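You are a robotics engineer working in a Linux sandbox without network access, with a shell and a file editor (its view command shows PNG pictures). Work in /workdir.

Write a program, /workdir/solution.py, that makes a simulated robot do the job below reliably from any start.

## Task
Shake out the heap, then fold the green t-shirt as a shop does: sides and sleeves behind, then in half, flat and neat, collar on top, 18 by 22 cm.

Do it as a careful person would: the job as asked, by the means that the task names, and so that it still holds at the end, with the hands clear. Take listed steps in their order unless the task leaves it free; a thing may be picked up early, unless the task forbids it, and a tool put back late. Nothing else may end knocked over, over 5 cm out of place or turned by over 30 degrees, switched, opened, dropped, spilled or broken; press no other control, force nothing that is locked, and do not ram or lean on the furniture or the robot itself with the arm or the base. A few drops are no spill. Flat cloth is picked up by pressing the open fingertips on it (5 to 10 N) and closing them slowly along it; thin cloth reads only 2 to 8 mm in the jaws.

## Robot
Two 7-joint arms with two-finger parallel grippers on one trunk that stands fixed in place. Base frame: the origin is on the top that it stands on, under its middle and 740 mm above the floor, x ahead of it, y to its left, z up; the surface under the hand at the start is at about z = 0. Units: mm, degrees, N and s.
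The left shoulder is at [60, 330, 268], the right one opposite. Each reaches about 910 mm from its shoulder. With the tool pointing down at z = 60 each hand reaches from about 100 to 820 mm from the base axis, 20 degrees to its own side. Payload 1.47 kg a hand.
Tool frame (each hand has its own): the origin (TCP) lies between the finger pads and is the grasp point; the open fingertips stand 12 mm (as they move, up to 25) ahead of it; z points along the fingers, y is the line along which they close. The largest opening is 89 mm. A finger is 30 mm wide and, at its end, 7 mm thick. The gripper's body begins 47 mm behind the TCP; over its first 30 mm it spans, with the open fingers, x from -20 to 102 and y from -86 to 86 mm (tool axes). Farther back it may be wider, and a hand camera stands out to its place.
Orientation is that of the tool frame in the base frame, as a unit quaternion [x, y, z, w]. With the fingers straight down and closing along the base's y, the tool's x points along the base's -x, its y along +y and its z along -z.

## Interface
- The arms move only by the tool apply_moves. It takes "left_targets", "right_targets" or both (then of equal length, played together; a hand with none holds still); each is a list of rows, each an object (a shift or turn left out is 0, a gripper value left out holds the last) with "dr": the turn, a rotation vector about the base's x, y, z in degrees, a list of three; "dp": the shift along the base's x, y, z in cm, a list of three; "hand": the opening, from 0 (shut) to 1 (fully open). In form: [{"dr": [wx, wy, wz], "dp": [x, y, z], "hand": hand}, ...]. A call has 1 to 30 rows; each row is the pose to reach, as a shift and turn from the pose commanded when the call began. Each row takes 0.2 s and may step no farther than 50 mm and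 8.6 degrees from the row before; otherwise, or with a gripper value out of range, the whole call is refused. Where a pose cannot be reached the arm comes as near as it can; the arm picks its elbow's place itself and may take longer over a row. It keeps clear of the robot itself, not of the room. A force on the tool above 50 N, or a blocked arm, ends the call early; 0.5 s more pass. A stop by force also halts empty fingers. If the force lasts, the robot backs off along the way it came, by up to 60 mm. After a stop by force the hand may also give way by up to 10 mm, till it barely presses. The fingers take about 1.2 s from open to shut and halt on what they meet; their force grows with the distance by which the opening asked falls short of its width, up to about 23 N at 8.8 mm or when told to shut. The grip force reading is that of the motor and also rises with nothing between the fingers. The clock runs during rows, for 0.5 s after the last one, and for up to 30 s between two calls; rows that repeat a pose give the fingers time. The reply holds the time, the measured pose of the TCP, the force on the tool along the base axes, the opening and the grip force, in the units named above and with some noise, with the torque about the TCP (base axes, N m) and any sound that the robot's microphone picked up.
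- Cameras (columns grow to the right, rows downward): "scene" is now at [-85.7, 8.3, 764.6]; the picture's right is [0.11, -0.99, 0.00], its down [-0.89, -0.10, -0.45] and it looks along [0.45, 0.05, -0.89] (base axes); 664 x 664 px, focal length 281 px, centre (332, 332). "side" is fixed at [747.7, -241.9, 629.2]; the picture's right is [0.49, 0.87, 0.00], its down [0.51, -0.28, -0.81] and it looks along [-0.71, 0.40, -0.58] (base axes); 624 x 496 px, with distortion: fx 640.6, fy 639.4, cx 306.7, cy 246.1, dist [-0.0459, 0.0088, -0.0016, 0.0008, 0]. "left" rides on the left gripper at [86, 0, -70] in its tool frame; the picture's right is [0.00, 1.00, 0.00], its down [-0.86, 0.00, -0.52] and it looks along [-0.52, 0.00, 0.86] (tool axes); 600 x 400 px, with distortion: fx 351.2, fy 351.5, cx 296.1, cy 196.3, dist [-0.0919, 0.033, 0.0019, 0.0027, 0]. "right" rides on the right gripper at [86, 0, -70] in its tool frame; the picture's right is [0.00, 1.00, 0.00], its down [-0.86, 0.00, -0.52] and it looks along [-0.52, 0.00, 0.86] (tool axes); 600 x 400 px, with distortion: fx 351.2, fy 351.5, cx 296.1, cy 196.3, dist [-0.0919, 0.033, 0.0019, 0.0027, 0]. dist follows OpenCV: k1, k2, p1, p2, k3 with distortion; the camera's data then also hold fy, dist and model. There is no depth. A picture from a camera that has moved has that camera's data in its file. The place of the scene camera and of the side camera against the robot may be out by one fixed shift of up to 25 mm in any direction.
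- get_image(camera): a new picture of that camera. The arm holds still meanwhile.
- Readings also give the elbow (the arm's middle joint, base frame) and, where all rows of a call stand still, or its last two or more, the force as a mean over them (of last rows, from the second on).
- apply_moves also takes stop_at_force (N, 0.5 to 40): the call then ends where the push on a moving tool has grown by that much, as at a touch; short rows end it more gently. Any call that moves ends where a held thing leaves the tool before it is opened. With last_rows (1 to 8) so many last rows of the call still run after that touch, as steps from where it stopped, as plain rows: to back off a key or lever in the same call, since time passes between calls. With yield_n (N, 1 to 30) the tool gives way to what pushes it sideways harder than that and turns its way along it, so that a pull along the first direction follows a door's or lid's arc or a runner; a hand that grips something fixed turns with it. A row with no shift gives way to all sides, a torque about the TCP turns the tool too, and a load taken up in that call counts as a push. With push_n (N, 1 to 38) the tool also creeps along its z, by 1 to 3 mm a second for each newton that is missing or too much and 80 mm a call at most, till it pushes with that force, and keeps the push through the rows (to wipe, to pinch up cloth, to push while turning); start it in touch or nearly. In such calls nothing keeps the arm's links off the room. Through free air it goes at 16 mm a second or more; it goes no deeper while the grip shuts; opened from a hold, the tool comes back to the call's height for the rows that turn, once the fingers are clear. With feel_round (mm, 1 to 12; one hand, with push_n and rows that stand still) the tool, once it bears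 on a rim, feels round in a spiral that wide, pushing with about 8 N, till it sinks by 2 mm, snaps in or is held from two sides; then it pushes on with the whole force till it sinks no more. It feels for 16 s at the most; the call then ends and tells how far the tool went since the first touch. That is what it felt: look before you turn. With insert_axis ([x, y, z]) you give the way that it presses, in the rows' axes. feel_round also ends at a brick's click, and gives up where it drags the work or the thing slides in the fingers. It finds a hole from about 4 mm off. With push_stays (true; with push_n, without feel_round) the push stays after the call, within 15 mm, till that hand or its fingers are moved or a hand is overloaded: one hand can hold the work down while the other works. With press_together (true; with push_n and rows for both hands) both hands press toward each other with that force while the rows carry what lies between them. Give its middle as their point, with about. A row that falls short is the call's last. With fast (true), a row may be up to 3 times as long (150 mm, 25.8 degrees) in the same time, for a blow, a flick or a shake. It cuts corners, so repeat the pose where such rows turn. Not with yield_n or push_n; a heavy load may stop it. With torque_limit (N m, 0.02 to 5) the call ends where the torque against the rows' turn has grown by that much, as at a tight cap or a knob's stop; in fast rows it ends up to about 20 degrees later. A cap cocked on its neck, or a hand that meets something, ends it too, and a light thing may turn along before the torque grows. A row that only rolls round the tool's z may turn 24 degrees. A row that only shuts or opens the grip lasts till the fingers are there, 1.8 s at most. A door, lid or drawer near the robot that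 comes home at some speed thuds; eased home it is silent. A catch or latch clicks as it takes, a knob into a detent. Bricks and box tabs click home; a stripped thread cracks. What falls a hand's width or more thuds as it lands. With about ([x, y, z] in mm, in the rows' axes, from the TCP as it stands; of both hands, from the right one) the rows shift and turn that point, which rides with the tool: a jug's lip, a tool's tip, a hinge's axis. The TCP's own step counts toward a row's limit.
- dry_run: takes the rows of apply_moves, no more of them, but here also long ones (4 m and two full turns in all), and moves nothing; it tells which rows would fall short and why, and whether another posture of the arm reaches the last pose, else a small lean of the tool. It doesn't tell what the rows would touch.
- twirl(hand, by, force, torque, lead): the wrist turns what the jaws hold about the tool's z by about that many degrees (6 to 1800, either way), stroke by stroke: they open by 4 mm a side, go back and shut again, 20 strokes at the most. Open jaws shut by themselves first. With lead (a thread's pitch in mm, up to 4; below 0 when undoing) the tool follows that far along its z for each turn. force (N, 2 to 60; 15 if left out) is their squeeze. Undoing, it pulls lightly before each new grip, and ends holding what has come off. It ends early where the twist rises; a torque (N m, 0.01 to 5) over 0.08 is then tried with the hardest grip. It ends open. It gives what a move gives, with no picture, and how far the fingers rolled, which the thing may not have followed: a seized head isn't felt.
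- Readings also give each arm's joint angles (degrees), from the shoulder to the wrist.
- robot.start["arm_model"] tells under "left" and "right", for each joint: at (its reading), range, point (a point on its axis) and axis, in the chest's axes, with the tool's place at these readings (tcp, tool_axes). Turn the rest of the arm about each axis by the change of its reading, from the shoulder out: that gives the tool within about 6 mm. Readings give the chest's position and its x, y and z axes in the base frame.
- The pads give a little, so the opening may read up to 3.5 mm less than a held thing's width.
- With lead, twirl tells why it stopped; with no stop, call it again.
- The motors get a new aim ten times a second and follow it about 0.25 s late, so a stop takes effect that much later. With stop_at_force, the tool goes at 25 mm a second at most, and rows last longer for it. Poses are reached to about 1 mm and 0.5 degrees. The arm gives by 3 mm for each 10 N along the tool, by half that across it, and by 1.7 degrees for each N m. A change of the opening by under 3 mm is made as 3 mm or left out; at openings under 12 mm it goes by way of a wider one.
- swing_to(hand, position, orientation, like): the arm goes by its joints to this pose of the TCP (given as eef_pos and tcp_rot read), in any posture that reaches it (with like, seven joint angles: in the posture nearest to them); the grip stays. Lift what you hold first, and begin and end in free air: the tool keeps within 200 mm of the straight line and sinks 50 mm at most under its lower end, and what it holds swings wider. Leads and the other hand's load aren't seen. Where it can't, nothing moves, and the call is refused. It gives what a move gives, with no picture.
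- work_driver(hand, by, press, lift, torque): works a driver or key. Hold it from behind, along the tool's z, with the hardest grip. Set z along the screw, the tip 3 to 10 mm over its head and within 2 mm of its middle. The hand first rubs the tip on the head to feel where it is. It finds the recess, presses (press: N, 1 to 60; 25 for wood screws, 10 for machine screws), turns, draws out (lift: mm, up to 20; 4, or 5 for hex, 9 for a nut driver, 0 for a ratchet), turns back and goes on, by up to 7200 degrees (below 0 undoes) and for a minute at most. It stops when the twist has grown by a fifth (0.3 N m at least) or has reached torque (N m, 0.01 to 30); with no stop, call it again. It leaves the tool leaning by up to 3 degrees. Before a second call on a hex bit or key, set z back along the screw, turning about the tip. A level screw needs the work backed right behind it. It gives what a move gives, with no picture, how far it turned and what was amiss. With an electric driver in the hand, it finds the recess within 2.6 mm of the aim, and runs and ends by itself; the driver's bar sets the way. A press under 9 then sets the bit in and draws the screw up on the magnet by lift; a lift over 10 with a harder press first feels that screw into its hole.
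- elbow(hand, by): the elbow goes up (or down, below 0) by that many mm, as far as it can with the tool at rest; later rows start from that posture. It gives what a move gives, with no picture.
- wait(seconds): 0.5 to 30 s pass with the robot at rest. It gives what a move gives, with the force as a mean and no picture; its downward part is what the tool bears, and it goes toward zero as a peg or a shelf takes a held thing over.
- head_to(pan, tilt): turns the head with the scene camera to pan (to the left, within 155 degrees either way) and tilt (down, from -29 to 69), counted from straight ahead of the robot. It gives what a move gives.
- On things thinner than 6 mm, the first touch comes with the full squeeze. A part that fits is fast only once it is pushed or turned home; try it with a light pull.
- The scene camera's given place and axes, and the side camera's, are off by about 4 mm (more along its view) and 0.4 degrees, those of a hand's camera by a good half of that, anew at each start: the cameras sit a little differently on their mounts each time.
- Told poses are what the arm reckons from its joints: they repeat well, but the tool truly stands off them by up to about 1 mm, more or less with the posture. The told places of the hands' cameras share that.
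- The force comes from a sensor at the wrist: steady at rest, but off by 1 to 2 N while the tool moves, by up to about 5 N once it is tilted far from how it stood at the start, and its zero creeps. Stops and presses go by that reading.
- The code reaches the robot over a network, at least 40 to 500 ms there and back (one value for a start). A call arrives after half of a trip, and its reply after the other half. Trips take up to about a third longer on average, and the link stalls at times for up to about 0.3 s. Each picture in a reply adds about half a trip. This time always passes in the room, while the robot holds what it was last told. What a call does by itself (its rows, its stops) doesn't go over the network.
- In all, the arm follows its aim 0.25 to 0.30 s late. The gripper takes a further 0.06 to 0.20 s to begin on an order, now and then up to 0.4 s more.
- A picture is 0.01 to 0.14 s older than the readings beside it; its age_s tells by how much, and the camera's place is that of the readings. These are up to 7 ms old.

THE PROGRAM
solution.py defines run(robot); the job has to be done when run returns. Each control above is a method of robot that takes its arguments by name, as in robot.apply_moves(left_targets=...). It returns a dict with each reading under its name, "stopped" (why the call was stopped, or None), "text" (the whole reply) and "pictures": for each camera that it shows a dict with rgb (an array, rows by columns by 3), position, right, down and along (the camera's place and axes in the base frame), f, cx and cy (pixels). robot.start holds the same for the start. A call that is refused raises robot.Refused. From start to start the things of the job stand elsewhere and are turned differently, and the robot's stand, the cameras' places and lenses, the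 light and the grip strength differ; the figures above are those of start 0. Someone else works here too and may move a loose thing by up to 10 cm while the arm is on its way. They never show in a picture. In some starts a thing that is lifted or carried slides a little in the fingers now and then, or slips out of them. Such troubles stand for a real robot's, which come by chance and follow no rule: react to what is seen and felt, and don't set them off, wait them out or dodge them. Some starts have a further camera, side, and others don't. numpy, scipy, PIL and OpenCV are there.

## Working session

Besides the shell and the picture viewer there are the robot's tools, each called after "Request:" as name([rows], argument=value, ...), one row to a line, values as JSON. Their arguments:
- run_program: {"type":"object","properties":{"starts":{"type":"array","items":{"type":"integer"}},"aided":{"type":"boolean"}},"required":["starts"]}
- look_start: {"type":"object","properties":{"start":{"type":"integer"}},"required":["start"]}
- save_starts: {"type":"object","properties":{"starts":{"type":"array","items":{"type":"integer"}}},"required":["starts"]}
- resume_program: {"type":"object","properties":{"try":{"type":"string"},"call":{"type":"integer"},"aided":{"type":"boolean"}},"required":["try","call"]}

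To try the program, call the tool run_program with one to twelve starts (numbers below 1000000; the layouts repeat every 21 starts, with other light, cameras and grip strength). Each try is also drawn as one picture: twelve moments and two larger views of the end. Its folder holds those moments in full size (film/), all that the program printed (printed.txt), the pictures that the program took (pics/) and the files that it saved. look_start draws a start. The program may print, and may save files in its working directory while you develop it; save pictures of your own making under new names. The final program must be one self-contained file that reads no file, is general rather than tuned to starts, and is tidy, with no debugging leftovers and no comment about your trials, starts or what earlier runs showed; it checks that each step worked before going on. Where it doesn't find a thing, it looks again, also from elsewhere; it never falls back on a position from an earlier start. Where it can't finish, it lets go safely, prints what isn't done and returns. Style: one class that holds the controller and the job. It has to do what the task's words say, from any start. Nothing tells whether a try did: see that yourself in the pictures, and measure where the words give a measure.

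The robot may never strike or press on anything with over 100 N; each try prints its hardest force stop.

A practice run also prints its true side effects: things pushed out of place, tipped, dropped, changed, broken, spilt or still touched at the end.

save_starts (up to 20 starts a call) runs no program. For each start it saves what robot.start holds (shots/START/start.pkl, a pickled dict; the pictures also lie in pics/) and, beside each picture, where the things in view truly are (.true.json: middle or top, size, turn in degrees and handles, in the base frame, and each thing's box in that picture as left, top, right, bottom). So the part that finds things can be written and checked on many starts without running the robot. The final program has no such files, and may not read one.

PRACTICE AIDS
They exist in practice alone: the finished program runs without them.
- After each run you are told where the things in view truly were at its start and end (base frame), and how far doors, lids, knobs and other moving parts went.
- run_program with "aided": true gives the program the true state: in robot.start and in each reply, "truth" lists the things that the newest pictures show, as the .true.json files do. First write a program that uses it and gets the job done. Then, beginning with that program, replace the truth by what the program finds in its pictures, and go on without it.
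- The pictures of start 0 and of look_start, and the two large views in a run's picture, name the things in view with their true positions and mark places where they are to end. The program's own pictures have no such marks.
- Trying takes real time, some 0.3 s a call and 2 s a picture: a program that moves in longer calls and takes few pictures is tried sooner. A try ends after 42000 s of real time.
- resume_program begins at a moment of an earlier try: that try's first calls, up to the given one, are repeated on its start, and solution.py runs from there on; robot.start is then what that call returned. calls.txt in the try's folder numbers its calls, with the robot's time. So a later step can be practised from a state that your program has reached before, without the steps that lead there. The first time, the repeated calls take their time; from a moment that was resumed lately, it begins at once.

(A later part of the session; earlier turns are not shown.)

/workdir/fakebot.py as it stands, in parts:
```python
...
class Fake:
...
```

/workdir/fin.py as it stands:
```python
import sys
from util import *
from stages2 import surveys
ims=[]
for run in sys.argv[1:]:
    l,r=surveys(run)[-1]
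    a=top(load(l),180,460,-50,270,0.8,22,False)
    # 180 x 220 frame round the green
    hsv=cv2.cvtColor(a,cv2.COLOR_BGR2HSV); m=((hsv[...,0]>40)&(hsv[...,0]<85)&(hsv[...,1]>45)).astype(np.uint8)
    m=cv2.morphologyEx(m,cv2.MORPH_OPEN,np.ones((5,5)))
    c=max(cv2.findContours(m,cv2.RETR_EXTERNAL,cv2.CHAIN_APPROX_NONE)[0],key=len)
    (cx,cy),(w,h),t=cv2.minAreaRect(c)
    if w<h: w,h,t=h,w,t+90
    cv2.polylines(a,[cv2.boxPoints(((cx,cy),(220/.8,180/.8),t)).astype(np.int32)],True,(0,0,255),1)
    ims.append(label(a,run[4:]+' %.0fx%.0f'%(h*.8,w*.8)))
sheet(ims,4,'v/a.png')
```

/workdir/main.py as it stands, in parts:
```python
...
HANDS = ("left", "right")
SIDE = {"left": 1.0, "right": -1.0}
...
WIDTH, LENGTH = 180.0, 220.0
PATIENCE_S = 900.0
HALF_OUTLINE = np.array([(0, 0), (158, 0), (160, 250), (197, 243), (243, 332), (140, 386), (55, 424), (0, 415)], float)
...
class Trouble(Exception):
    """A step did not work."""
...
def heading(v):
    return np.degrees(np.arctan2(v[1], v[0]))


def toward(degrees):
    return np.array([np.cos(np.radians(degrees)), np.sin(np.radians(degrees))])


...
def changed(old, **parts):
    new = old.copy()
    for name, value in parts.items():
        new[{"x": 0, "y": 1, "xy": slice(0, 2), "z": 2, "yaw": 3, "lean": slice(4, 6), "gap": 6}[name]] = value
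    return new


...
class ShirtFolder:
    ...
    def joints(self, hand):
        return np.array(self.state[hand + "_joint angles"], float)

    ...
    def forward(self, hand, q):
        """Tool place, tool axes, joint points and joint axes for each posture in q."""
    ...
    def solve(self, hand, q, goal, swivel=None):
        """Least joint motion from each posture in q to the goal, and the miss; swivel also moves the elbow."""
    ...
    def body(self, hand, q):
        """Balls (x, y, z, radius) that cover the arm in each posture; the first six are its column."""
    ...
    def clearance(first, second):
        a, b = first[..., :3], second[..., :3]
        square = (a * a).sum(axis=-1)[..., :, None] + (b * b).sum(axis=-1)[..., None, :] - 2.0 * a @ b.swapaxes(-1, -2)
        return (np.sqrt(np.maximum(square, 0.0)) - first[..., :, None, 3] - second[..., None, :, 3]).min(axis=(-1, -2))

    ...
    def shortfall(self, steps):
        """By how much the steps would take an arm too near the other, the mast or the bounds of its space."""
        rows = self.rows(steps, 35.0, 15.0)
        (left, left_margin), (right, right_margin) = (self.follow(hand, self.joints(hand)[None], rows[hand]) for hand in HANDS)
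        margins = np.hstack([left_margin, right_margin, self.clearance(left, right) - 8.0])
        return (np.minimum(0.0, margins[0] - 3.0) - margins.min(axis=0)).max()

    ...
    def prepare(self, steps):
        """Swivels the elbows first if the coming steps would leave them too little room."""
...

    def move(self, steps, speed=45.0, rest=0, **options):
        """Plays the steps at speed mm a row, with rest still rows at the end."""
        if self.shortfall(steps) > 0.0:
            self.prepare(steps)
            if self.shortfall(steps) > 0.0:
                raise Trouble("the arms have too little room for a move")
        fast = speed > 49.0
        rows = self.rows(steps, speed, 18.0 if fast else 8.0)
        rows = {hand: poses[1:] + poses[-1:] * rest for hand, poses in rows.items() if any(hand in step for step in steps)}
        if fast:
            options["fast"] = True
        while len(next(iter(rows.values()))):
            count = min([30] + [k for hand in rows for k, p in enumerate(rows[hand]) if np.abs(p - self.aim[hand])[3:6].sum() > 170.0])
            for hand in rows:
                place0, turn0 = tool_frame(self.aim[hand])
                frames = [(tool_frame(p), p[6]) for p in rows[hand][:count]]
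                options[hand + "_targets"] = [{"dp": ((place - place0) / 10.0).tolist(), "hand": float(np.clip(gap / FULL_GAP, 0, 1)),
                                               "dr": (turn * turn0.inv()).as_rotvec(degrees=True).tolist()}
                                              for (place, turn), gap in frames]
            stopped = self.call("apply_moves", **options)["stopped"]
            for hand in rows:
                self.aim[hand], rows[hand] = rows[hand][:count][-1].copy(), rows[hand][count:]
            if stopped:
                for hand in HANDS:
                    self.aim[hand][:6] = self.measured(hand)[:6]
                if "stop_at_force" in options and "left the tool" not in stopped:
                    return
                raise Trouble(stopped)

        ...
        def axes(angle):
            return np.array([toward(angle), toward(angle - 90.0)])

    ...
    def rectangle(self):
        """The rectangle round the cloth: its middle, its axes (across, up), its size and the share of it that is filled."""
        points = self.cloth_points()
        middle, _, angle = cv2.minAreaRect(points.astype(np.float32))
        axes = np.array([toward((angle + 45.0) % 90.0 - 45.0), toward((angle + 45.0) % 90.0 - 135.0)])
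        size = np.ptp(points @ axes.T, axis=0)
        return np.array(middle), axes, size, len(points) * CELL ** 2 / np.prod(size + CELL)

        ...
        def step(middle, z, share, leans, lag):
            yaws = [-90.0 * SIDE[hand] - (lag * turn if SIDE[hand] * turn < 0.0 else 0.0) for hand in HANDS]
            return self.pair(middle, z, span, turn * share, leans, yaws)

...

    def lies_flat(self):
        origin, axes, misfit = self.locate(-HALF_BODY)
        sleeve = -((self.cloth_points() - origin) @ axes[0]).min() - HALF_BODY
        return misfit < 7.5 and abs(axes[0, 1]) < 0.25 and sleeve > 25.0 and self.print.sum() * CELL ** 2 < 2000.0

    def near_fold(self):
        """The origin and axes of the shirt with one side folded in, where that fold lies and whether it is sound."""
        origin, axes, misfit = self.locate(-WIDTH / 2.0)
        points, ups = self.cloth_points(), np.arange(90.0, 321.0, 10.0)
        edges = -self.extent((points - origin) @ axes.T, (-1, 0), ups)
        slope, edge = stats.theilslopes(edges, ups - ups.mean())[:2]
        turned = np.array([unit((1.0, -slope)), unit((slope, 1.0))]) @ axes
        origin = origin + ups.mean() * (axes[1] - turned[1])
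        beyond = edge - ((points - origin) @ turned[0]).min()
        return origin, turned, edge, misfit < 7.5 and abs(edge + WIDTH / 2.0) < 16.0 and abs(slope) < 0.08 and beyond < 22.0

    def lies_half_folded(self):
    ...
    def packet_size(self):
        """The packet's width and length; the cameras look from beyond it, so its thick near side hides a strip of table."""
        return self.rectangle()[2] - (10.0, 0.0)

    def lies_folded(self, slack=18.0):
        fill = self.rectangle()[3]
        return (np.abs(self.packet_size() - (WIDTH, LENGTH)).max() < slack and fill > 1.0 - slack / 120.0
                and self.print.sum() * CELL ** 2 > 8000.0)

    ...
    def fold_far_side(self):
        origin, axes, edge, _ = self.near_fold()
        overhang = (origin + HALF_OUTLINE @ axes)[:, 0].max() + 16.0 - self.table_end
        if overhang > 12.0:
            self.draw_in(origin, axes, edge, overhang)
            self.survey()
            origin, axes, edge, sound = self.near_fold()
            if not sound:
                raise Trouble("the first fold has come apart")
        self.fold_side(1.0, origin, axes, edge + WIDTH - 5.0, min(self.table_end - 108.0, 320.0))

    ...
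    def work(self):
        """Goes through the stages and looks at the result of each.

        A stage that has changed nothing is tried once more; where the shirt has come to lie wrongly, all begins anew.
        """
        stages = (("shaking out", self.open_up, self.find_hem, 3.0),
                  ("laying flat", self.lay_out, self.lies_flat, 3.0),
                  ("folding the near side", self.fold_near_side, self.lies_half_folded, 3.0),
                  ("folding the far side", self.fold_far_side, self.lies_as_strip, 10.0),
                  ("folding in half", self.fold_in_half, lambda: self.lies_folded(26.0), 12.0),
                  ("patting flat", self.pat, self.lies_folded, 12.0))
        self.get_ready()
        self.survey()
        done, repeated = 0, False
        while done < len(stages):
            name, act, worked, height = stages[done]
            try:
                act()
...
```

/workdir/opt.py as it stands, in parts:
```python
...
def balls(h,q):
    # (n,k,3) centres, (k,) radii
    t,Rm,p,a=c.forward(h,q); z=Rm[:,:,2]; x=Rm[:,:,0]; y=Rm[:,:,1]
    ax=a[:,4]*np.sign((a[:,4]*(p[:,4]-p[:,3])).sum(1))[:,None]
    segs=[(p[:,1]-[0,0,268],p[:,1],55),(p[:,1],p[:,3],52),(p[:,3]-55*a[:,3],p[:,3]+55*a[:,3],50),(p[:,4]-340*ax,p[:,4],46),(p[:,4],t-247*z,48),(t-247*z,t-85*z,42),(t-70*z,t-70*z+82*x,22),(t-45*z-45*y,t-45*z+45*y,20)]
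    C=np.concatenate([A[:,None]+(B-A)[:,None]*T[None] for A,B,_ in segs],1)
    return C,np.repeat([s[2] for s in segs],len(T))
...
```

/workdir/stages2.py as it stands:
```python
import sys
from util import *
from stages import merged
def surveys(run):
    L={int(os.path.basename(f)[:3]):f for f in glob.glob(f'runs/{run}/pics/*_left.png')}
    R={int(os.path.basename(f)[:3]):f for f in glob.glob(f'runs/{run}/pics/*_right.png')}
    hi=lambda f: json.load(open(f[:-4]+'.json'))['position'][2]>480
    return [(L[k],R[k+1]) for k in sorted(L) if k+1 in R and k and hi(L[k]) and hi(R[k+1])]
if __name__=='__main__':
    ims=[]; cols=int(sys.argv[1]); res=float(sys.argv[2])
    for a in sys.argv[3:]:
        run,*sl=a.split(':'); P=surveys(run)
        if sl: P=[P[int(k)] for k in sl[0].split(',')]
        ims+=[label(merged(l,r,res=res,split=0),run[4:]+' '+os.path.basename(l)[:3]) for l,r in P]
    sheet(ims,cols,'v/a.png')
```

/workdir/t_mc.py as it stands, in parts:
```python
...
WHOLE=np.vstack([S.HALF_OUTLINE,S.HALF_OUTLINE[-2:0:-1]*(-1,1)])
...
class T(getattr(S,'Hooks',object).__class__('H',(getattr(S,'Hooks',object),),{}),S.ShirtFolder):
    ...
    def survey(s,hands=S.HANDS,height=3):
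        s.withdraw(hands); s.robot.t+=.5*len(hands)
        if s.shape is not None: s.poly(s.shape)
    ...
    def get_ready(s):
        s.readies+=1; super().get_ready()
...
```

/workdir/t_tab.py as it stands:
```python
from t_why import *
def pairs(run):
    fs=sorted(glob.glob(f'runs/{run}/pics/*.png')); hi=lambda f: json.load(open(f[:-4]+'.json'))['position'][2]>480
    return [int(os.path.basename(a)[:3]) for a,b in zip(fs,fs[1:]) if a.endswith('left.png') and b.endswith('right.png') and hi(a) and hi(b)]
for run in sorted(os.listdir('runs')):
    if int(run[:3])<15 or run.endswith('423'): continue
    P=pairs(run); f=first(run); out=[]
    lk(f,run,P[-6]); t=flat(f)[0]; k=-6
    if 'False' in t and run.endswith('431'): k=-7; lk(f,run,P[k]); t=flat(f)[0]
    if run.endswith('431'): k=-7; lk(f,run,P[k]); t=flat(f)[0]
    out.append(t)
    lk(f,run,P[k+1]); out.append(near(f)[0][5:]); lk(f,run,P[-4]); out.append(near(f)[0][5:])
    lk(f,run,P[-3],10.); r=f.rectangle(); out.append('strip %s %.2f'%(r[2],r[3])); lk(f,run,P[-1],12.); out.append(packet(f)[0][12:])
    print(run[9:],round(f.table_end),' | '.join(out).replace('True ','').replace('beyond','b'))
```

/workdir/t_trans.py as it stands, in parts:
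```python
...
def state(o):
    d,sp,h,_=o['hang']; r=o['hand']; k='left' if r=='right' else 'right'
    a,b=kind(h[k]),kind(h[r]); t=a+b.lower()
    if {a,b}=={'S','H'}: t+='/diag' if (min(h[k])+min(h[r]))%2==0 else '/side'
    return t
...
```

```bash
cd /workdir && cat > t_disp.py <<'E'
"""Folding stages with the flat shirt displaced: which ones run out of arm room?"""
import sys,io,contextlib,traceback
from t_mc import *
class D(T):
    def fold_side(s,side,origin,axes,line,mx):
        s.ways=[]; S.ShirtFolder.fold_side(s,side,origin,axes,line,mx)
        # the body follows the hands' draw
        a,b=s.drawn; A,B=s.took
        t=S.heading(b-a)-S.heading(B-A); t=(t+180)%360-180; R=np.array([S.toward(t),S.toward(t+90)])
        s.O=(a+b)/2+(s.O-(A+B)/2)@R+side*13*s.A[0]*-1; s.A=s.A@R
        s.W=WHOLE.copy(); s.W[:,0]=np.clip(s.W[:,0],-90,90 if side>0 else 999); s.shape=s.O+s.W@s.A
    def pinch(s,*a,**k):
        r=super().pinch(*a,**k); s.took=[p[:2].copy() for p in r.values()]; s.next=True; return r
    def move(s,steps,*a,**k):
        super().move(steps,*a,**k)
        if getattr(s,'next',False): s.drawn=[p[:2].copy() for p in steps[0].values()]; s.next=False
def one(seed,end,dx,dy,t):
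    r=Fake(seed%21); f=D(r); f.rng=np.random.default_rng(seed); f.table_end=end; f.folded=False; f.readies=0; f.get_ready()
    f.A=np.array([S.toward(t),S.toward(t-90)]); f.O=np.array([min(end-122,385)+dx,200.+dy]); f.shape=f.O+WHOLE@f.A; f.survey()
    if not f.lies_flat(): return 'flat?'
    for name,act,ok in (('near',f.fold_near_side,f.lies_half_folded),('far',f.fold_far_side,f.lies_as_strip),('half',f.fold_in_half,lambda:True),('pat',f.pat,lambda:True)):
        try: act(); f.survey()
        except S.Trouble as e: return name+':'+[x.name for x in traceback.extract_tb(sys.exc_info()[2]) if x.name not in('move',)][-1][:7]+('' if 'room' in str(e) else '?')
        if not ok(): return name+' chk'
    return 'ok'
if __name__=='__main__':
    end=float(sys.argv[1]); k=0
    for dx,t in ((0,0),(28,6),(-50,0),(-50,8),(0,-8),(-90,0)):
        print(end,'dx',dx,'turn',t,'|',*['%d %-13s'%(dy,one(k:=k+1,end,dx,dy,t)) for dy in (-90,-50,-25,25,50,90)],flush=True)
E
(python t_disp.py 455 > mc1.txt 2>&1 & python t_disp.py 502 > mc2.txt 2>&1; wait); cat mc1.txt mc2.txt
```

```text
455.0 dx 0 turn 0 | -90 near:pinch    -50 half:travel   -25 half:travel   25 ok            50 near:fold_si  90 near:travel  
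455.0 dx 28 turn 6 | -90 near:fold_si  -50 near:fold_si  -25 ok            25 half:release  50 near:fold_si  90 near:fold_si 
455.0 dx -50 turn 0 | -90 near:pinch    -50 half:travel   -25 half:travel   25 ok            50 near:pinch    90 near:travel  
455.0 dx -50 turn 8 | -90 near:pinch    -50 near:fold_si  -25 half:fold_in  25 half:release  50 near:pinch    90 near:pinch   
455.0 dx 0 turn -8 | -90 far:fold_si   -50 half:travel   -25 half:travel   25 ok            50 near:travel   90 near:travel  
455.0 dx -90 turn 0 | -90 near:pinch    -50 near:pinch    -25 half:travel   25 near:fold_si  50 near:pinch    90 near:travel  
502.0 dx 0 turn 0 | -90 near:fold_si  -50 half:travel   -25 half:travel   25 ok            50 near:fold_si  90 near:fold_si 
502.0 dx 28 turn 6 | -90 near:fold_si  -50 near:fold_si  -25 half:travel   25 ok            50 near:fold_si  90 near:fold_si 
502.0 dx -50 turn 0 | -90 near:pinch    -50 half:travel   -25 half:travel   25 ok            50 near:fold_si  90 near:travel  
502.0 dx -50 turn 8 | -90 near:pinch    -50 near:fold_si  -25 half:pinch    25 half:release  50 near:fold_si  90 near:fold_si 
502.0 dx 0 turn -8 | -90 half:travel   -50 half:travel   -25 half:travel   25 half:fold_in  50 near:travel   90 near:travel  
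502.0 dx -90 turn 0 | -90 near:pinch    -50 half:travel   -25 half:travel   25 ok            50 near:pinch    90 near:travel  
```

```bash
cd /workdir && cat > t_disp2.py <<'E'
from t_disp import *
import t_disp
def explain(s,steps):
    rows=s.rows(steps,35.,15.); B={}
    out=[]
    for h in S.HANDS:
        q=s.joints(h)[None]; Q=[q]; M=[np.zeros(1)]
        for last,goal in zip(rows[h][:-1],rows[h][1:]):
            q,m=(q,M[-1]) if (last==goal)[:6].all() else s.solve(h,q,goal); Q.append(q); M.append(m)
        q=np.vstack(Q); balls=s.body(h,q); B[h]=balls; mv=balls[:,6:]
        _,_,p,a=s.forward(h,q); el,ax=p[:,3],a[:,3]; bulk=105*np.abs(ax)+48*np.sqrt(1-ax**2); aside=S.SIDE[h]*el[:,1]; lim=s.arm[h]['range']
        parts=dict(miss=40-3*np.concatenate(M),side=480-aside-bulk[:,1],back=el[:,0]-bulk[:,0]+200,inner=.25*(aside-140)+15,tilt=80*(.55-np.abs(ax[:,2]))+15,mast=s.clearance(mv,S.MAST)-3,col=s.clearance(balls[:,30:],balls[0,:6])-3,box=(np.minimum(625-mv[...,0],485-np.abs(mv[...,1]))-mv[...,3]).min(1))
        for j in range(7): parts['j%d'%j]=5*np.minimum(q-lim[:,0],lim[:,1]-q)[:,j]+15
        for k,v in parts.items():
            if v.min()<0: out.append('%s %s %.0f at %d/%d %s'%(h,k,v.min(),v.argmin(),len(v),rows[h][v.argmin()].round().astype(int).tolist()))
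    v=s.clearance(B['left'],B['right'])-8
    if v.min()<0: out.append('arms %.0f at %d/%d %s %s'%(v.min(),v.argmin(),len(v),*[rows[h][v.argmin()].round().astype(int).tolist() for h in S.HANDS]))
    return out
class E(D):
    def move(s,steps,*a,**k):
        try: super().move(steps,*a,**k)
        except S.Trouble: print('    ',[x.name for x in traceback.extract_stack()][-4:-1],*explain(s,steps),sep='\n        '); raise
t_disp.D=E
if __name__=='__main__':
    for k,a in enumerate(eval(sys.argv[1])): print(a,one(k,*a),flush=True)
E
python t_disp2.py "[(455,0,-25,0),(502,0,-50,0),(455,28,52,6),(502,0,50,0),(455,0,25,6),(502,28,-50,6),(502,0,25,-8),(455,-80,46,8),(455,0,50,-8)]"
```

```text
    
        ['pinch', 'pinch', 'travel']
        arms -3 at 22/23 [369, -226, 40, 0, 8, -5, 35] [239, -224, 40, 180, 13, -2, 35]
(455, 0, -25, 0) half:travel
    
        ['pinch', 'pinch', 'travel']
        arms -18 at 24/25 [369, -252, 40, 0, 8, -5, 35] [239, -250, 40, 180, 15, -3, 35]
(502, 0, -50, 0) half:travel
    
        ['fold_near_side', 'fold_side', 'fold_side']
        left miss -24 at 4/5 [117, 210, 10, -84, 8, -10, 0]
        left side -3 at 4/5 [117, 210, 10, -84, 8, -10, 0]
        left back -14 at 4/5 [117, 210, 10, -84, 8, -10, 0]
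(455, 28, 52, 6) near:fold_si
    
        ['fold_near_side', 'fold_side', 'fold_side']
        left miss -29 at 3/4 [146, 233, 10, -90, 8, -10, 0]
        left back -35 at 3/4 [146, 233, 10, -90, 8, -10, 0]
(502, 0, 50, 0) near:fold_si
    
        ['fold_in_half', 'release', 'release']
        arms -11 at 6/7 [331, 265, 62, 6, 13, 25, 28] [201, 258, 62, 186, -8, 12, 28]
(455, 0, 25, 6) half:release
    
        ['fold_near_side', 'fold_side', 'fold_side']
        right miss -183 at 5/6 [76, -213, 10, 96, 30, -4, 0]
        right side -36 at 5/6 [76, -213, 10, 96, 30, -4, 0]
        right box -12 at 5/6 [76, -213, 10, 96, 30, -4, 0]
(502, 28, -50, 6) near:fold_si
    
        ['fold_side', 'pinch', 'pinch']
        right mast -3 at 1/3 [102, -64, 18, 82, 0, 0, 30]
(502, 0, 25, -8) near:pinch
    
        ['fold_side', 'pinch', 'pinch']
        right mast -5 at 2/3 [93, -118, 2, 98, -1, 5, 30]
(455, -80, 46, 8) near:pinch
    
        ['pinch', 'pinch', 'travel']
        right mast -3 at 21/22 [94, -65, 40, 82, 0, 0, 30]
(455, 0, 50, -8) near:travel
```

```bash
cd /workdir && python - <<'E'
s=open('main.py').read()
def rep(a,b):
    global s
    assert s.count(a)==1,a
    s=s.replace(a,b)
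rep('''    def move(self, steps, speed=45.0, rest=0, **options):
        """Plays the steps at speed mm a row, with rest still rows at the end."""
        if self.shortfall(steps) > 0.0:
            self.prepare(steps)
            if self.shortfall(steps) > 0.0:
                raise Trouble("the arms have too little room for a move")
        fast = speed > 49.0
        rows = self.rows(steps, speed, 18.0 if fast else 8.0)
''','''    def make_room(self, steps):
        """The steps as they fit the arms' space: as they are, after a swivel of the elbows, or with a wrist leaning aside."""
        if self.shortfall(steps) <= 0.0:
            return steps
        self.prepare(steps)
        leans = [(None, 0.0, 0.0)] + [(hand, size, way) for size in (6.0, 12.0, 18.0, 26.0)
                                      for way in (0, 180, 45, -45, 135, -135, 90, -90) for hand in HANDS]
        for leaner, size, way in leans:
            bent = [{hand: changed(p, z=p[2] + 0.28 * size, lean=p[4:6] + size * toward(p[3] + way)) if hand == leaner else p
                     for hand, p in step.items()} for step in steps]
            if self.shortfall(bent) <= 0.0:
                return bent
        raise Trouble("the arms have too little room for a move")

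    def move(self, steps, speed=45.0, rest=0, **options):
        """Plays the steps at speed mm a row, with rest still rows at the end."""
        fast = speed > 49.0
        rows = self.rows(self.make_room(steps), speed, 18.0 if fast else 8.0)
''')
open('main.py','w').write(s)
E
cp main.py solution.py; time (python t_disp.py 455 > mc1.txt 2>&1 & python t_disp.py 502 > mc2.txt 2>&1; wait); cat mc1.txt mc2.txt
```

```text
455.0 dx 0 turn 0 | -90 half:make_ro  -50 ok            -25 ok            25 ok            50 ok            90 near:make_ro 
455.0 dx 28 turn 6 | -90 far:make_ro   -50 ok            -25 ok            25 ok            50 ok            90 half:make_ro 
455.0 dx -50 turn 0 | -90 half:make_ro  -50 ok            -25 ok            25 ok            50 ok            90 near:make_ro 
455.0 dx -50 turn 8 | -90 near:make_ro  -50 half:make_ro  -25 half:make_ro  25 ok            50 ok            90 near:make_ro 
455.0 dx 0 turn -8 | -90 half:make_ro  -50 ok            -25 ok            25 ok            50 near:make_ro  90 near:make_ro 
455.0 dx -90 turn 0 | -90 near:make_ro  -50 ok            -25 ok            25 ok            50 ok            90 near:make_ro 
502.0 dx 0 turn 0 | -90 half:make_ro  -50 ok            -25 ok            25 ok            50 ok            90 near:make_ro 
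502.0 dx 28 turn 6 | -90 half:make_ro  -50 ok            -25 ok            25 ok            50 ok            90 ok           
502.0 dx -50 turn 0 | -90 half:make_ro  -50 ok            -25 ok            25 ok            50 ok            90 near:make_ro 
502.0 dx -50 turn 8 | -90 near:make_ro  -50 half:make_ro  -25 ok            25 ok            50 ok            90 ok           
502.0 dx 0 turn -8 | -90 half:make_ro  -50 ok            -25 ok            25 ok            50 ok            90 near:make_ro 
502.0 dx -90 turn 0 | -90 half:make_ro  -50 ok            -25 ok            25 ok            50 ok            90 near:make_ro 
real	1m49.075s
user	3m22.827s
sys	0m5.280s
```

```bash
cd /workdir && python seq.py 10 016_start425 016_start428 016_start421 && cp v/a.png v/s425.png
```

```text
(no output)
```

View /workdir/v/s425.png

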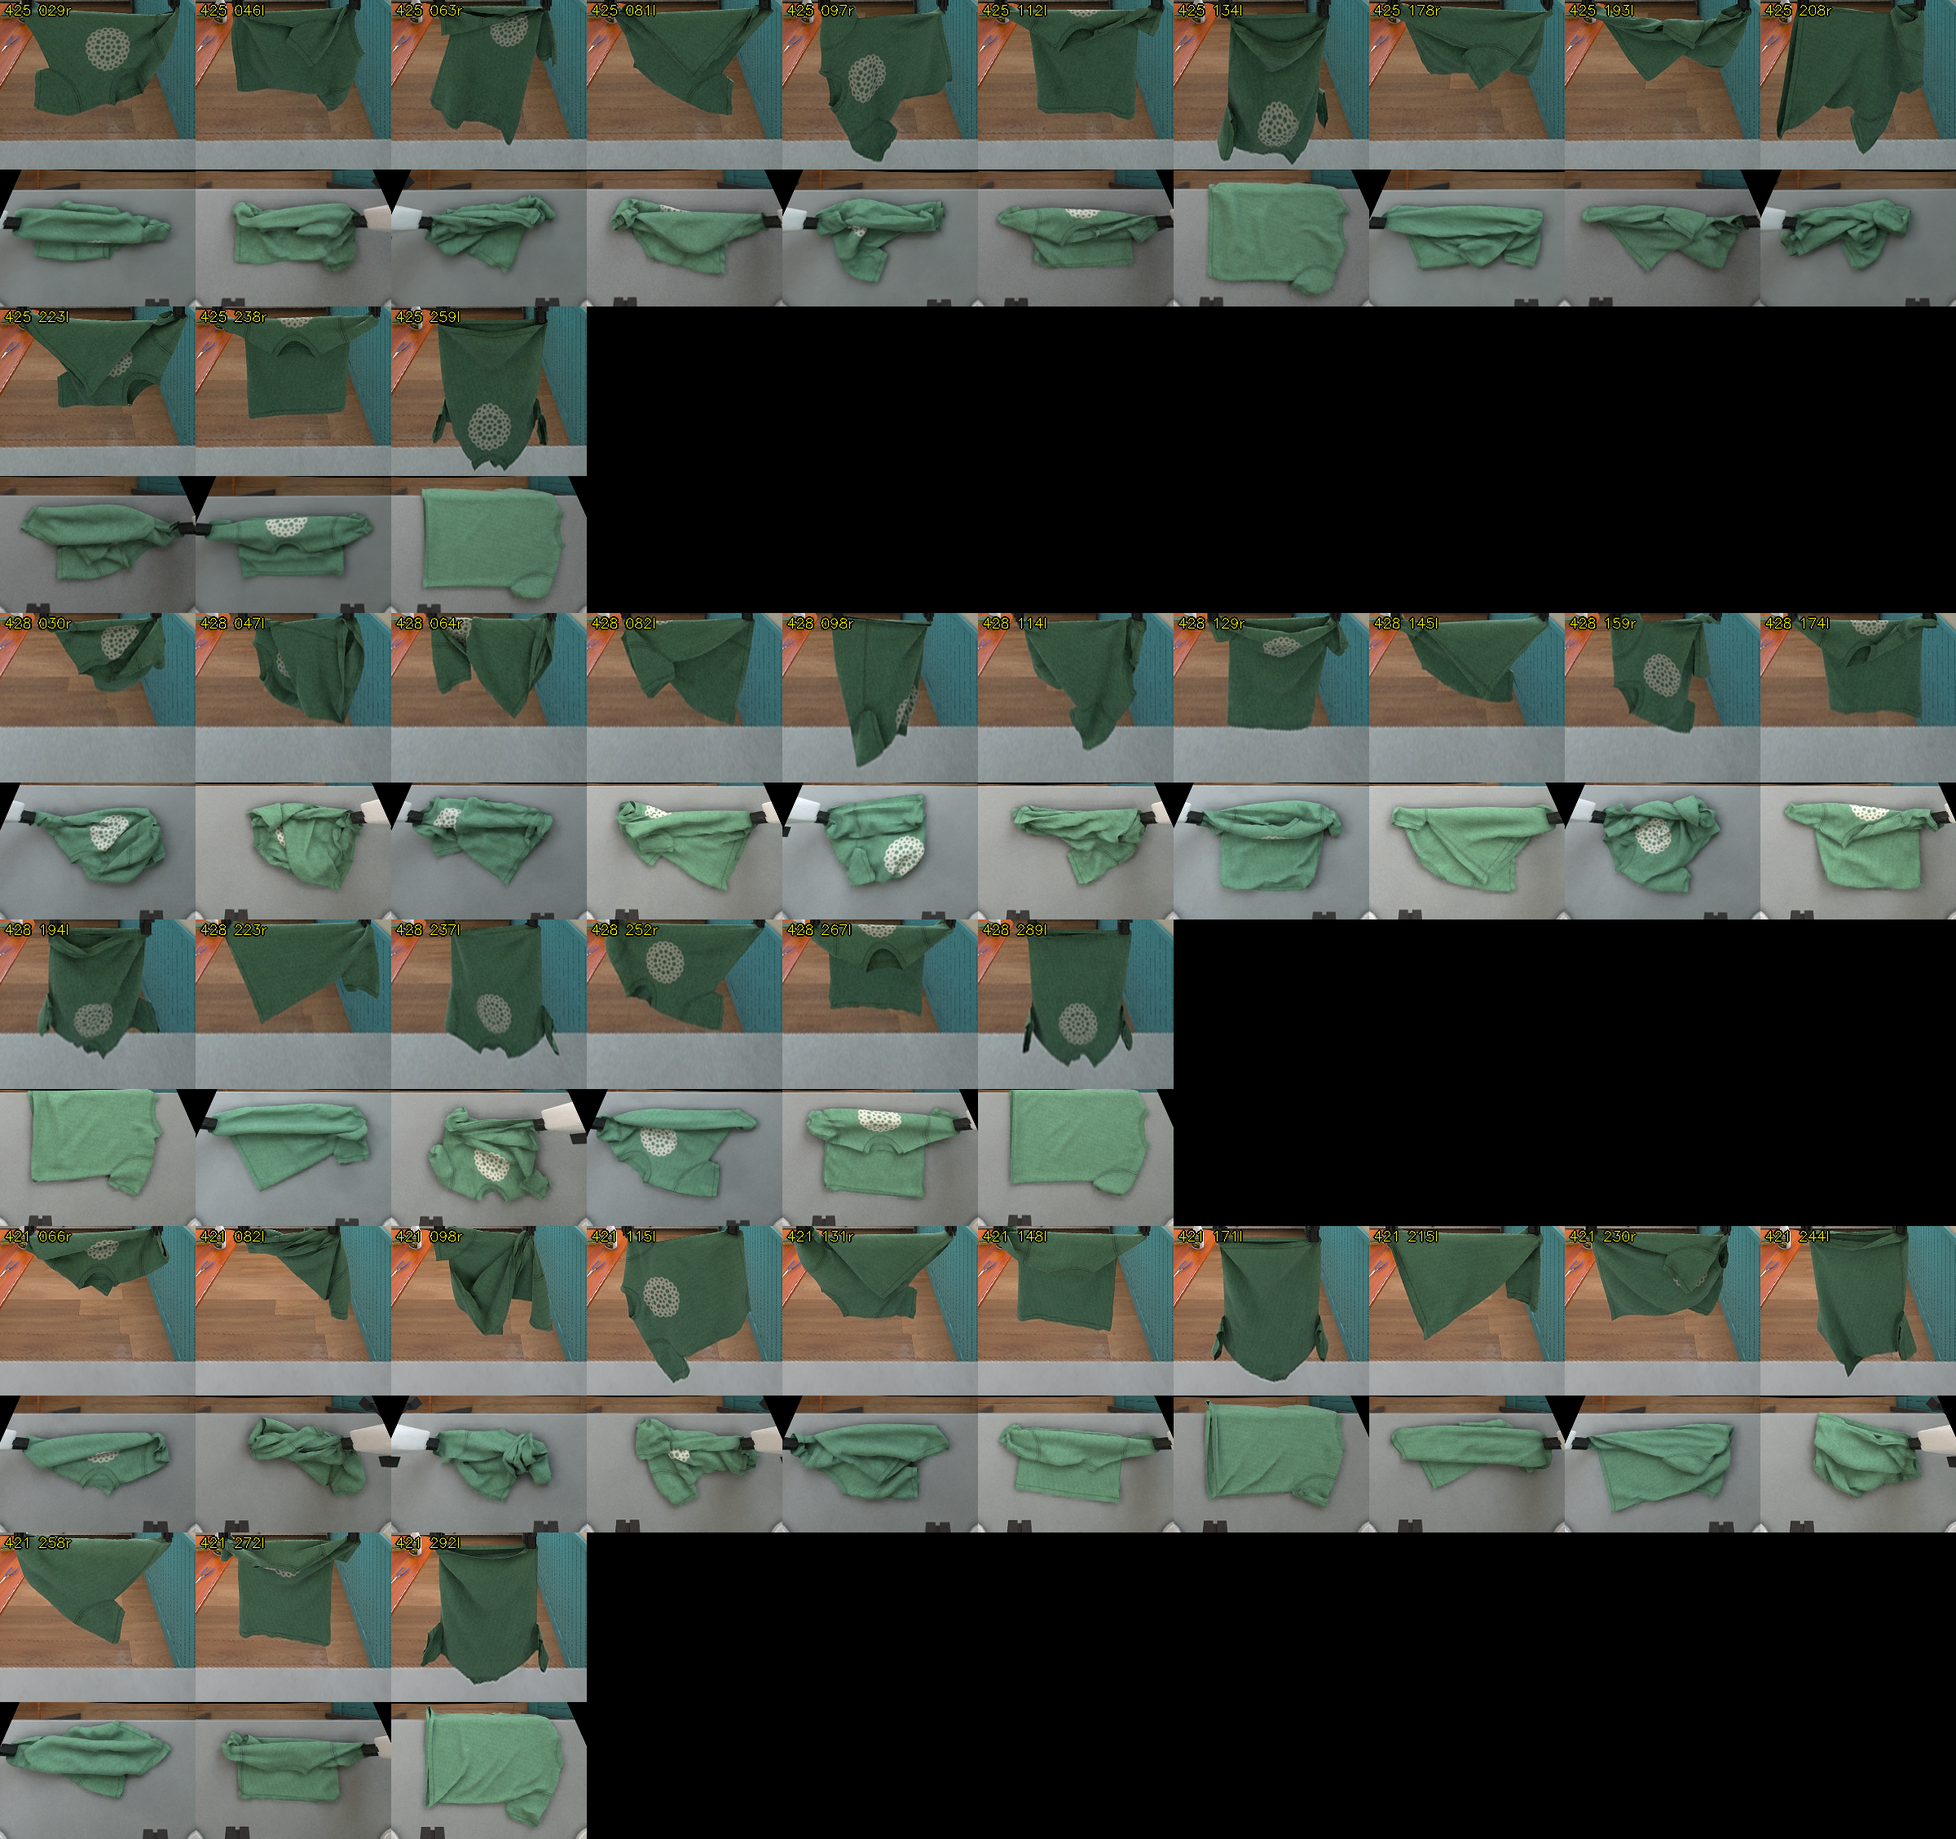

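```bash
cd /workdir && python - <<'E'
s=open('main.py').read()
def rep(a,b):
    global s
    assert s.count(a)==1,a
    s=s.replace(a,b)
rep('PATIENCE_S = 900.0','PATIENCE_S = 1200.0')
rep('''    def lies_flat(self):
''','''    def leeway(self):
        """A factor on what the checks allow: it grows as less time is left to begin anew."""
        return np.interp(self.state["time_s"] / PATIENCE_S, (0.5, 1.0), (1.0, 1.4))

    def lies_flat(self):
''')
rep('return misfit < 7.5 and abs(axes[0, 1]) < 0.25','return misfit < 5.4 * self.leeway() and abs(axes[0, 1]) < 0.25')
rep('''        return origin, turned, edge, misfit < 7.5 and abs(edge + WIDTH / 2.0) < 16.0 and abs(slope) < 0.08 and beyond < 22.0
''','''        astray = max(abs(edge + WIDTH / 2.0) / 16.0, abs(slope) / 0.1)
        return origin, turned, edge, misfit < 7.5 and astray < self.leeway() and beyond < 22.0
''')
rep('self.rectangle()[2] - (10.0, 0.0)','self.rectangle()[2] - (8.0, 0.0)')
rep('''    def lies_folded(self, slack=18.0):
        fill = self.rectangle()[3]
''','''    def lies_folded(self, loose=0.0):
        fill, slack = self.rectangle()[3], 17.0 * self.leeway() + loose
''')
rep('lambda: self.lies_folded(26.0)','lambda: self.lies_folded(loose=9.0)')
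rep('edge + WIDTH - 5.0','edge + WIDTH - 4.0')
open('main.py','w').write(s)
E
cp main.py solution.py; diff main_016.py main.py; python t_tab.py | grep -c False; python t_tab.py | grep False; (timeout 500 python t_mc.py 0 30 > mc1.txt 2>&1 & timeout 500 python t_mc.py 30 60 > mc2.txt 2>&1; wait); cat mc1.txt mc2.txt | awk '{print $NF}' | sort | uniq -c; grep -v 'ok$' mc1.txt mc2.txt
```

```text
23c23
< PATIENCE_S = 900.0
---
> PATIENCE_S = 1200.0
258a259,272
>     def make_room(self, steps):
>         """The steps as they fit the arms' space: as they are, after a swivel of the elbows, or with a wrist leaning aside."""
>         if self.shortfall(steps) <= 0.0:
>             return steps
>         self.prepare(steps)
>         leans = [(None, 0.0, 0.0)] + [(hand, size, way) for size in (6.0, 12.0, 18.0, 26.0)
>                                       for way in (0, 180, 45, -45, 135, -135, 90, -90) for hand in HANDS]
>         for leaner, size, way in leans:
>             bent = [{hand: changed(p, z=p[2] + 0.28 * size, lean=p[4:6] + size * toward(p[3] + way)) if hand == leaner else p
>                      for hand, p in step.items()} for step in steps]
>             if self.shortfall(bent) <= 0.0:
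>                 return bent
>         raise Trouble("the arms have too little room for a move")
> 
261,264d274
<         if self.shortfall(steps) > 0.0:
<             self.prepare(steps)
<             if self.shortfall(steps) > 0.0:
<                 raise Trouble("the arms have too little room for a move")
266c276
<         rows = self.rows(steps, speed, 18.0 if fast else 8.0)
---
>         rows = self.rows(self.make_room(steps), speed, 18.0 if fast else 8.0)
777a788,791
>     def leeway(self):
>         """A factor on what the checks allow: it grows as less time is left to begin anew."""
>         return np.interp(self.state["time_s"] / PATIENCE_S, (0.5, 1.0), (1.0, 1.4))
> 
781c795
<         return misfit < 7.5 and abs(axes[0, 1]) < 0.25 and sleeve > 25.0 and self.print.sum() * CELL ** 2 < 2000.0
---
>         return misfit < 5.4 * self.leeway() and abs(axes[0, 1]) < 0.25 and sleeve > 25.0 and self.print.sum() * CELL ** 2 < 2000.0
792c806,807
<         return origin, turned, edge, misfit < 7.5 and abs(edge + WIDTH / 2.0) < 16.0 and abs(slope) < 0.08 and beyond < 22.0
---
>         astray = max(abs(edge + WIDTH / 2.0) / 16.0, abs(slope) / 0.1)
>         return origin, turned, edge, misfit < 7.5 and astray < self.leeway() and beyond < 22.0
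803c818
<         return self.rectangle()[2] - (10.0, 0.0)
---
>         return self.rectangle()[2] - (8.0, 0.0)
805,806c820,821
<     def lies_folded(self, slack=18.0):
<         fill = self.rectangle()[3]
---
>     def lies_folded(self, loose=0.0):
>         fill, slack = self.rectangle()[3], 17.0 * self.leeway() + loose
872c887
<         self.fold_side(1.0, origin, axes, edge + WIDTH - 5.0, min(self.table_end - 108.0, 320.0))
---
>         self.fold_side(1.0, origin, axes, edge + WIDTH - 4.0, min(self.table_end - 108.0, 320.0))
930c945
<                   ("folding in half", self.fold_in_half, lambda: self.lies_folded(26.0), 12.0),
---
>                   ("folding in half", self.fold_in_half, lambda: self.lies_folded(loose=9.0), 12.0),
2
313 501 flat False mis 6.0 turn -2 sleeve 44 o [385. 200.] | mis 3.8 edge -82 slope 0.025 b 1 | mis 3.3 edge -85 slope 0.021 b 2 | strip [184. 418.] 0.93 |  size [198. 218.] fill 0.88 print 11492
430 501 flat False mis 7.4 turn -7 sleeve 84 o [402. 212.] | mis 3.0 edge -85 slope -0.027 b 2 | mis 3.2 edge -89 slope -0.030 b 2 | strip [173. 424.] 0.92 | size [191. 223.] fill 0.87 print 9812
      1 0]}
     59 ok
mc2.txt:57 452.0 t 321 calls 141 {'miss': 2, 'room': 5, 'arms': 40} ready 2 the hem has not come free [] {'left': [325, 82, -1, -19, 0, 0, 0], 'right': [357, -145, 30, 0, 20, -12, 0]}
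```

```bash
cd /workdir && cp main.py main_017.py && cmp main.py solution.py && python -m py_compile solution.py && grep -n 'open(\|import ' solution.py
```

```text
8:import contextlib
10:import cv2
11:import numpy as np
12:from scipy import ndimage, optimize, stats
13:from scipy.spatial.transform import Rotation
```

Request:
run_program(starts=[631,633,634,637,639,640,644,645,646,647,648,649])

```text
start 631: the program ran to its end; ended at 476 s after 218 calls; force stops 0; side effects: none; picture: runs/017_start631/film.png
truly, at the start (base frame, mm): green t-shirt middle [259.0, -51.0, 28.0], its own corners (two of the hem, then the upper outer ends) [[312.0, -89.0, 2.0], [315.0, 2.0, 2.0], [295.0, 38.0, 1.0], [272.0, -144.0, 1.0]], the middle of its top edge [172.0, 2.0, 2.0], 20% lying open
truly, at the end (base frame, mm): green t-shirt middle [303.0, 102.0, 11.0], its own corners (two of the hem, then the upper outer ends) [[263.0, 205.0, 9.0], [305.0, 194.0, 15.0], [333.0, 144.0, 9.0], [278.0, 109.0, 9.0]], the middle of its top edge [291.0, 210.0, 15.0], 26% lying open
The shirt is folded: 174 by 222 mm.

start 633: the program ran to its end; ended at 1260 s after 611 calls; force stops 0; side effects: none; picture: runs/017_start633/film.png
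truly, at the start (base frame, mm): green t-shirt middle [226.0, 6.0, 28.0], its own corners (two of the hem, then the upper outer ends) [[291.0, -2.0, 2.0], [249.0, 80.0, 2.0], [215.0, 101.0, 1.0], [283.0, -69.0, 1.0]], the middle of its top edge [124.0, 10.0, 2.0], 21% lying open
truly, at the end (base frame, mm): green t-shirt middle [326.0, 52.0, 16.0], its own corners (two of the hem, then the upper outer ends) [[351.0, -132.0, 7.0], [372.0, -111.0, 2.0], [409.0, 22.0, 10.0], [268.0, 183.0, 1.0]], the middle of its top edge [309.0, 208.0, 6.0], 37% lying open
Folding the near side did not work; beginning anew.
Folding the near side did not work; beginning anew.
Trouble in laying flat: the left hand holds no cloth.
Laying flat did not work; beginning anew.
Trouble in folding the near side: the shirt's edge is not where it was seen.
Trouble in folding the near side: the shirt's edge is not where it was seen.
Folding the near side did not work; beginning anew.
Laying flat did not work; beginning anew.
Trouble in shaking out: stopped in row 3 (right hand): the held thing left the tool; the commanded pose is now the measured one.
The shirt is not folded: shaking out did not work, and there is no time to begin anew.

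start 634: the program ran to its end; ended at 234 s after 115 calls; force stops 0; side effects: none; picture: runs/017_start634/film.png
truly, at the start (base frame, mm): green t-shirt middle [234.0, -117.0, 28.0], its own corners (two of the hem, then the upper outer ends) [[292.0, -147.0, 2.0], [281.0, -56.0, 2.0], [257.0, -23.0, 1.0], [261.0, -206.0, 1.0]], the middle of its top edge [140.0, -77.0, 2.0], 20% lying open
truly, at the end (base frame, mm): green t-shirt middle [301.0, 101.0, 12.0], its own corners (two of the hem, then the upper outer ends) [[262.0, 197.0, 13.0], [339.0, 209.0, 7.0], [311.0, 84.0, 5.0], [305.0, 110.0, 20.0]], the middle of its top edge [319.0, 208.0, 10.0], 26% lying open
Trouble in folding the far side: the first fold has come apart.
The shirt is folded: 182 by 217 mm.

start 637: the program ran to its end; ended at 704 s after 332 calls; force stops 0; side effects: none; picture: runs/017_start637/film.png
truly, at the start (base frame, mm): green t-shirt middle [297.0, 26.0, 28.0], its own corners (two of the hem, then the upper outer ends) [[362.0, 16.0, 2.0], [323.0, 99.0, 2.0], [289.0, 122.0, 1.0], [351.0, -50.0, 1.0]], the middle of its top edge [196.0, 34.0, 2.0], 20% lying open
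truly, at the end (base frame, mm): green t-shirt middle [327.0, 95.0, 12.0], its own corners (two of the hem, then the upper outer ends) [[290.0, 199.0, 14.0], [340.0, 192.0, 8.0], [347.0, 148.0, 5.0], [375.0, 78.0, 18.0]], the middle of its top edge [302.0, 197.0, 28.0], 26% lying open
Laying flat did not work; beginning anew.
Laying flat did not work; beginning anew.
The shirt is folded: 174 by 212 mm.

start 639: the program ran to its end; ended at 314 s after 148 calls; force stops 0; side effects: none; picture: runs/017_start639/film.png
truly, at the start (base frame, mm): green t-shirt middle [185.0, 112.0, 28.0], its own corners (two of the hem, then the upper outer ends) [[134.0, 153.0, 2.0], [125.0, 62.0, 2.0], [143.0, 25.0, 1.0], [177.0, 205.0, 1.0]], the middle of its top edge [268.0, 53.0, 2.0], 21% lying open
truly, at the end (base frame, mm): green t-shirt middle [322.0, 95.0, 12.0], its own corners (two of the hem, then the upper outer ends) [[274.0, 213.0, 10.0], [329.0, 199.0, 11.0], [342.0, 135.0, 8.0], [265.0, 39.0, 12.0]], the middle of its top edge [313.0, 195.0, 6.0], 27% lying open
The shirt is folded: 176 by 218 mm.

start 640: the program ran to its end; ended at 292 s after 136 calls; force stops 0; side effects: none; picture: runs/017_start640/film.png
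truly, at the start (base frame, mm): green t-shirt middle [192.0, -43.0, 28.0], its own corners (two of the hem, then the upper outer ends) [[243.0, -85.0, 2.0], [252.0, 7.0, 2.0], [235.0, 44.0, 1.0], [199.0, -136.0, 1.0]], the middle of its top edge [109.0, 17.0, 2.0], 20% lying open
truly, at the end (base frame, mm): green t-shirt middle [296.0, 106.0, 11.0], its own corners (two of the hem, then the upper outer ends) [[266.0, 201.0, 15.0], [302.0, 210.0, 9.0], [296.0, 139.0, 5.0], [332.0, 128.0, 13.0]], the middle of its top edge [291.0, 177.0, 23.0], 27% lying open
The shirt is folded: 184 by 214 mm.

start 644: the program ran to its end; ended at 912 s after 395 calls; force stops 0; side effects: none; picture: runs/017_start644/film.png
truly, at the start (base frame, mm): green t-shirt middle [239.0, 95.0, 28.0], its own corners (two of the hem, then the upper outer ends) [[178.0, 121.0, 2.0], [196.0, 31.0, 2.0], [223.0, 0.0, 1.0], [205.0, 182.0, 1.0]], the middle of its top edge [335.0, 63.0, 2.0], 20% lying open
truly, at the end (base frame, mm): green t-shirt middle [347.0, 97.0, 12.0], its own corners (two of the hem, then the upper outer ends) [[342.0, 185.0, 11.0], [401.0, 200.0, 8.0], [334.0, 123.0, 5.0], [390.0, 115.0, 15.0]], the middle of its top edge [364.0, 181.0, 29.0], 27% lying open
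Patting flat did not work; beginning anew.
Laying flat did not work; beginning anew.
The shirt is folded: 182 by 216 mm.

start 645: the program ran to its end; ended at 628 s after 285 calls; force stops 0; side effects: none; picture: runs/017_start645/film.png
truly, at the start (base frame, mm): green t-shirt middle [273.0, -98.0, 28.0], its own corners (two of the hem, then the upper outer ends) [[338.0, -110.0, 2.0], [301.0, -26.0, 2.0], [268.0, -2.0, 1.0], [325.0, -176.0, 1.0]], the middle of its top edge [172.0, -87.0, 2.0], 20% lying open
truly, at the end (base frame, mm): green t-shirt middle [301.0, 116.0, 12.0], its own corners (two of the hem, then the upper outer ends) [[294.0, 194.0, 9.0], [316.0, 216.0, 12.0], [338.0, 70.0, 9.0], [320.0, 168.0, 21.0]], the middle of its top edge [321.0, 230.0, 11.0], 26% lying open
Trouble in shaking out: the left hand holds no cloth.
Shaking out did not work; beginning anew.
Trouble in shaking out: the hem has not come free.
Shaking out did not work; beginning anew.
The shirt is folded: 178 by 212 mm.

start 646: the program ran to its end; ended at 397 s after 170 calls; force stops 0; side effects: none; picture: runs/017_start646/film.png
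truly, at the start (base frame, mm): green t-shirt middle [295.0, -59.0, 28.0], its own corners (two of the hem, then the upper outer ends) [[358.0, -76.0, 2.0], [329.0, 11.0, 2.0], [298.0, 38.0, 1.0], [340.0, -141.0, 1.0]], the middle of its top edge [195.0, -40.0, 2.0], 20% lying open
truly, at the end (base frame, mm): green t-shirt middle [317.0, 97.0, 13.0], its own corners (two of the hem, then the upper outer ends) [[297.0, 201.0, 4.0], [364.0, 188.0, 4.0], [309.0, 80.0, 5.0], [350.0, 120.0, 13.0]], the middle of its top edge [320.0, 204.0, 17.0], 27% lying open
Laying flat did not work; beginning anew.
The shirt is folded: 184 by 217 mm.

start 647: the program ran to its end; ended at 295 s after 133 calls; force stops 0; side effects: none; picture: runs/017_start647/film.png
truly, at the start (base frame, mm): green t-shirt middle [285.0, -71.0, 28.0], its own corners (two of the hem, then the upper outer ends) [[350.0, -80.0, 2.0], [310.0, 3.0, 2.0], [276.0, 25.0, 1.0], [340.0, -147.0, 1.0]], the middle of its top edge [184.0, -64.0, 2.0], 21% lying open
truly, at the end (base frame, mm): green t-shirt middle [323.0, 95.0, 12.0], its own corners (two of the hem, then the upper outer ends) [[312.0, 201.0, 11.0], [366.0, 200.0, 4.0], [290.0, 107.0, 10.0], [360.0, 86.0, 19.0]], the middle of its top edge [328.0, 203.0, 23.0], 28% lying open
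The shirt is folded: 187 by 216 mm.

start 648: the program ran to its end; ended at 666 s after 324 calls; force stops 0; side effects: none; picture: runs/017_start648/film.png
truly, at the start (base frame, mm): green t-shirt middle [299.0, 25.0, 28.0], its own corners (two of the hem, then the upper outer ends) [[364.0, 20.0, 2.0], [318.0, 100.0, 2.0], [283.0, 120.0, 1.0], [358.0, -47.0, 1.0]], the middle of its top edge [196.0, 25.0, 2.0], 20% lying open
truly, at the end (base frame, mm): green t-shirt middle [319.0, 99.0, 11.0], its own corners (two of the hem, then the upper outer ends) [[287.0, 197.0, 6.0], [357.0, 215.0, 11.0], [271.0, 103.0, 12.0], [373.0, 123.0, 17.0]], the middle of its top edge [330.0, 207.0, 10.0], 27% lying open
Laying flat did not work; beginning anew.
Laying flat did not work; beginning anew.
The shirt is folded: 177 by 219 mm.

start 649: the program ran to its end; ended at 430 s after 204 calls; force stops 0; side effects: none; picture: runs/017_start649/film.png
truly, at the start (base frame, mm): green t-shirt middle [292.0, -43.0, 28.0], its own corners (two of the hem, then the upper outer ends) [[351.0, -71.0, 2.0], [338.0, 20.0, 2.0], [313.0, 52.0, 1.0], [321.0, -131.0, 1.0]], the middle of its top edge [197.0, -5.0, 2.0], 20% lying open
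truly, at the end (base frame, mm): green t-shirt middle [309.0, 134.0, 13.0], its own corners (two of the hem, then the upper outer ends) [[270.0, 231.0, 8.0], [333.0, 246.0, 4.0], [294.0, 177.0, 5.0], [352.0, 124.0, 15.0]], the middle of its top edge [286.0, 227.0, 27.0], 26% lying open
Trouble in shaking out: the left hand holds no cloth.
Shaking out did not work; beginning anew.
The shirt is folded: 183 by 213 mm.
```

```bash
cd /workdir; cmp solution.py runs/017_start649/solution.py && echo same; python fin.py $(ls runs | grep ^017 | grep -v 633)
```

```text
same
```

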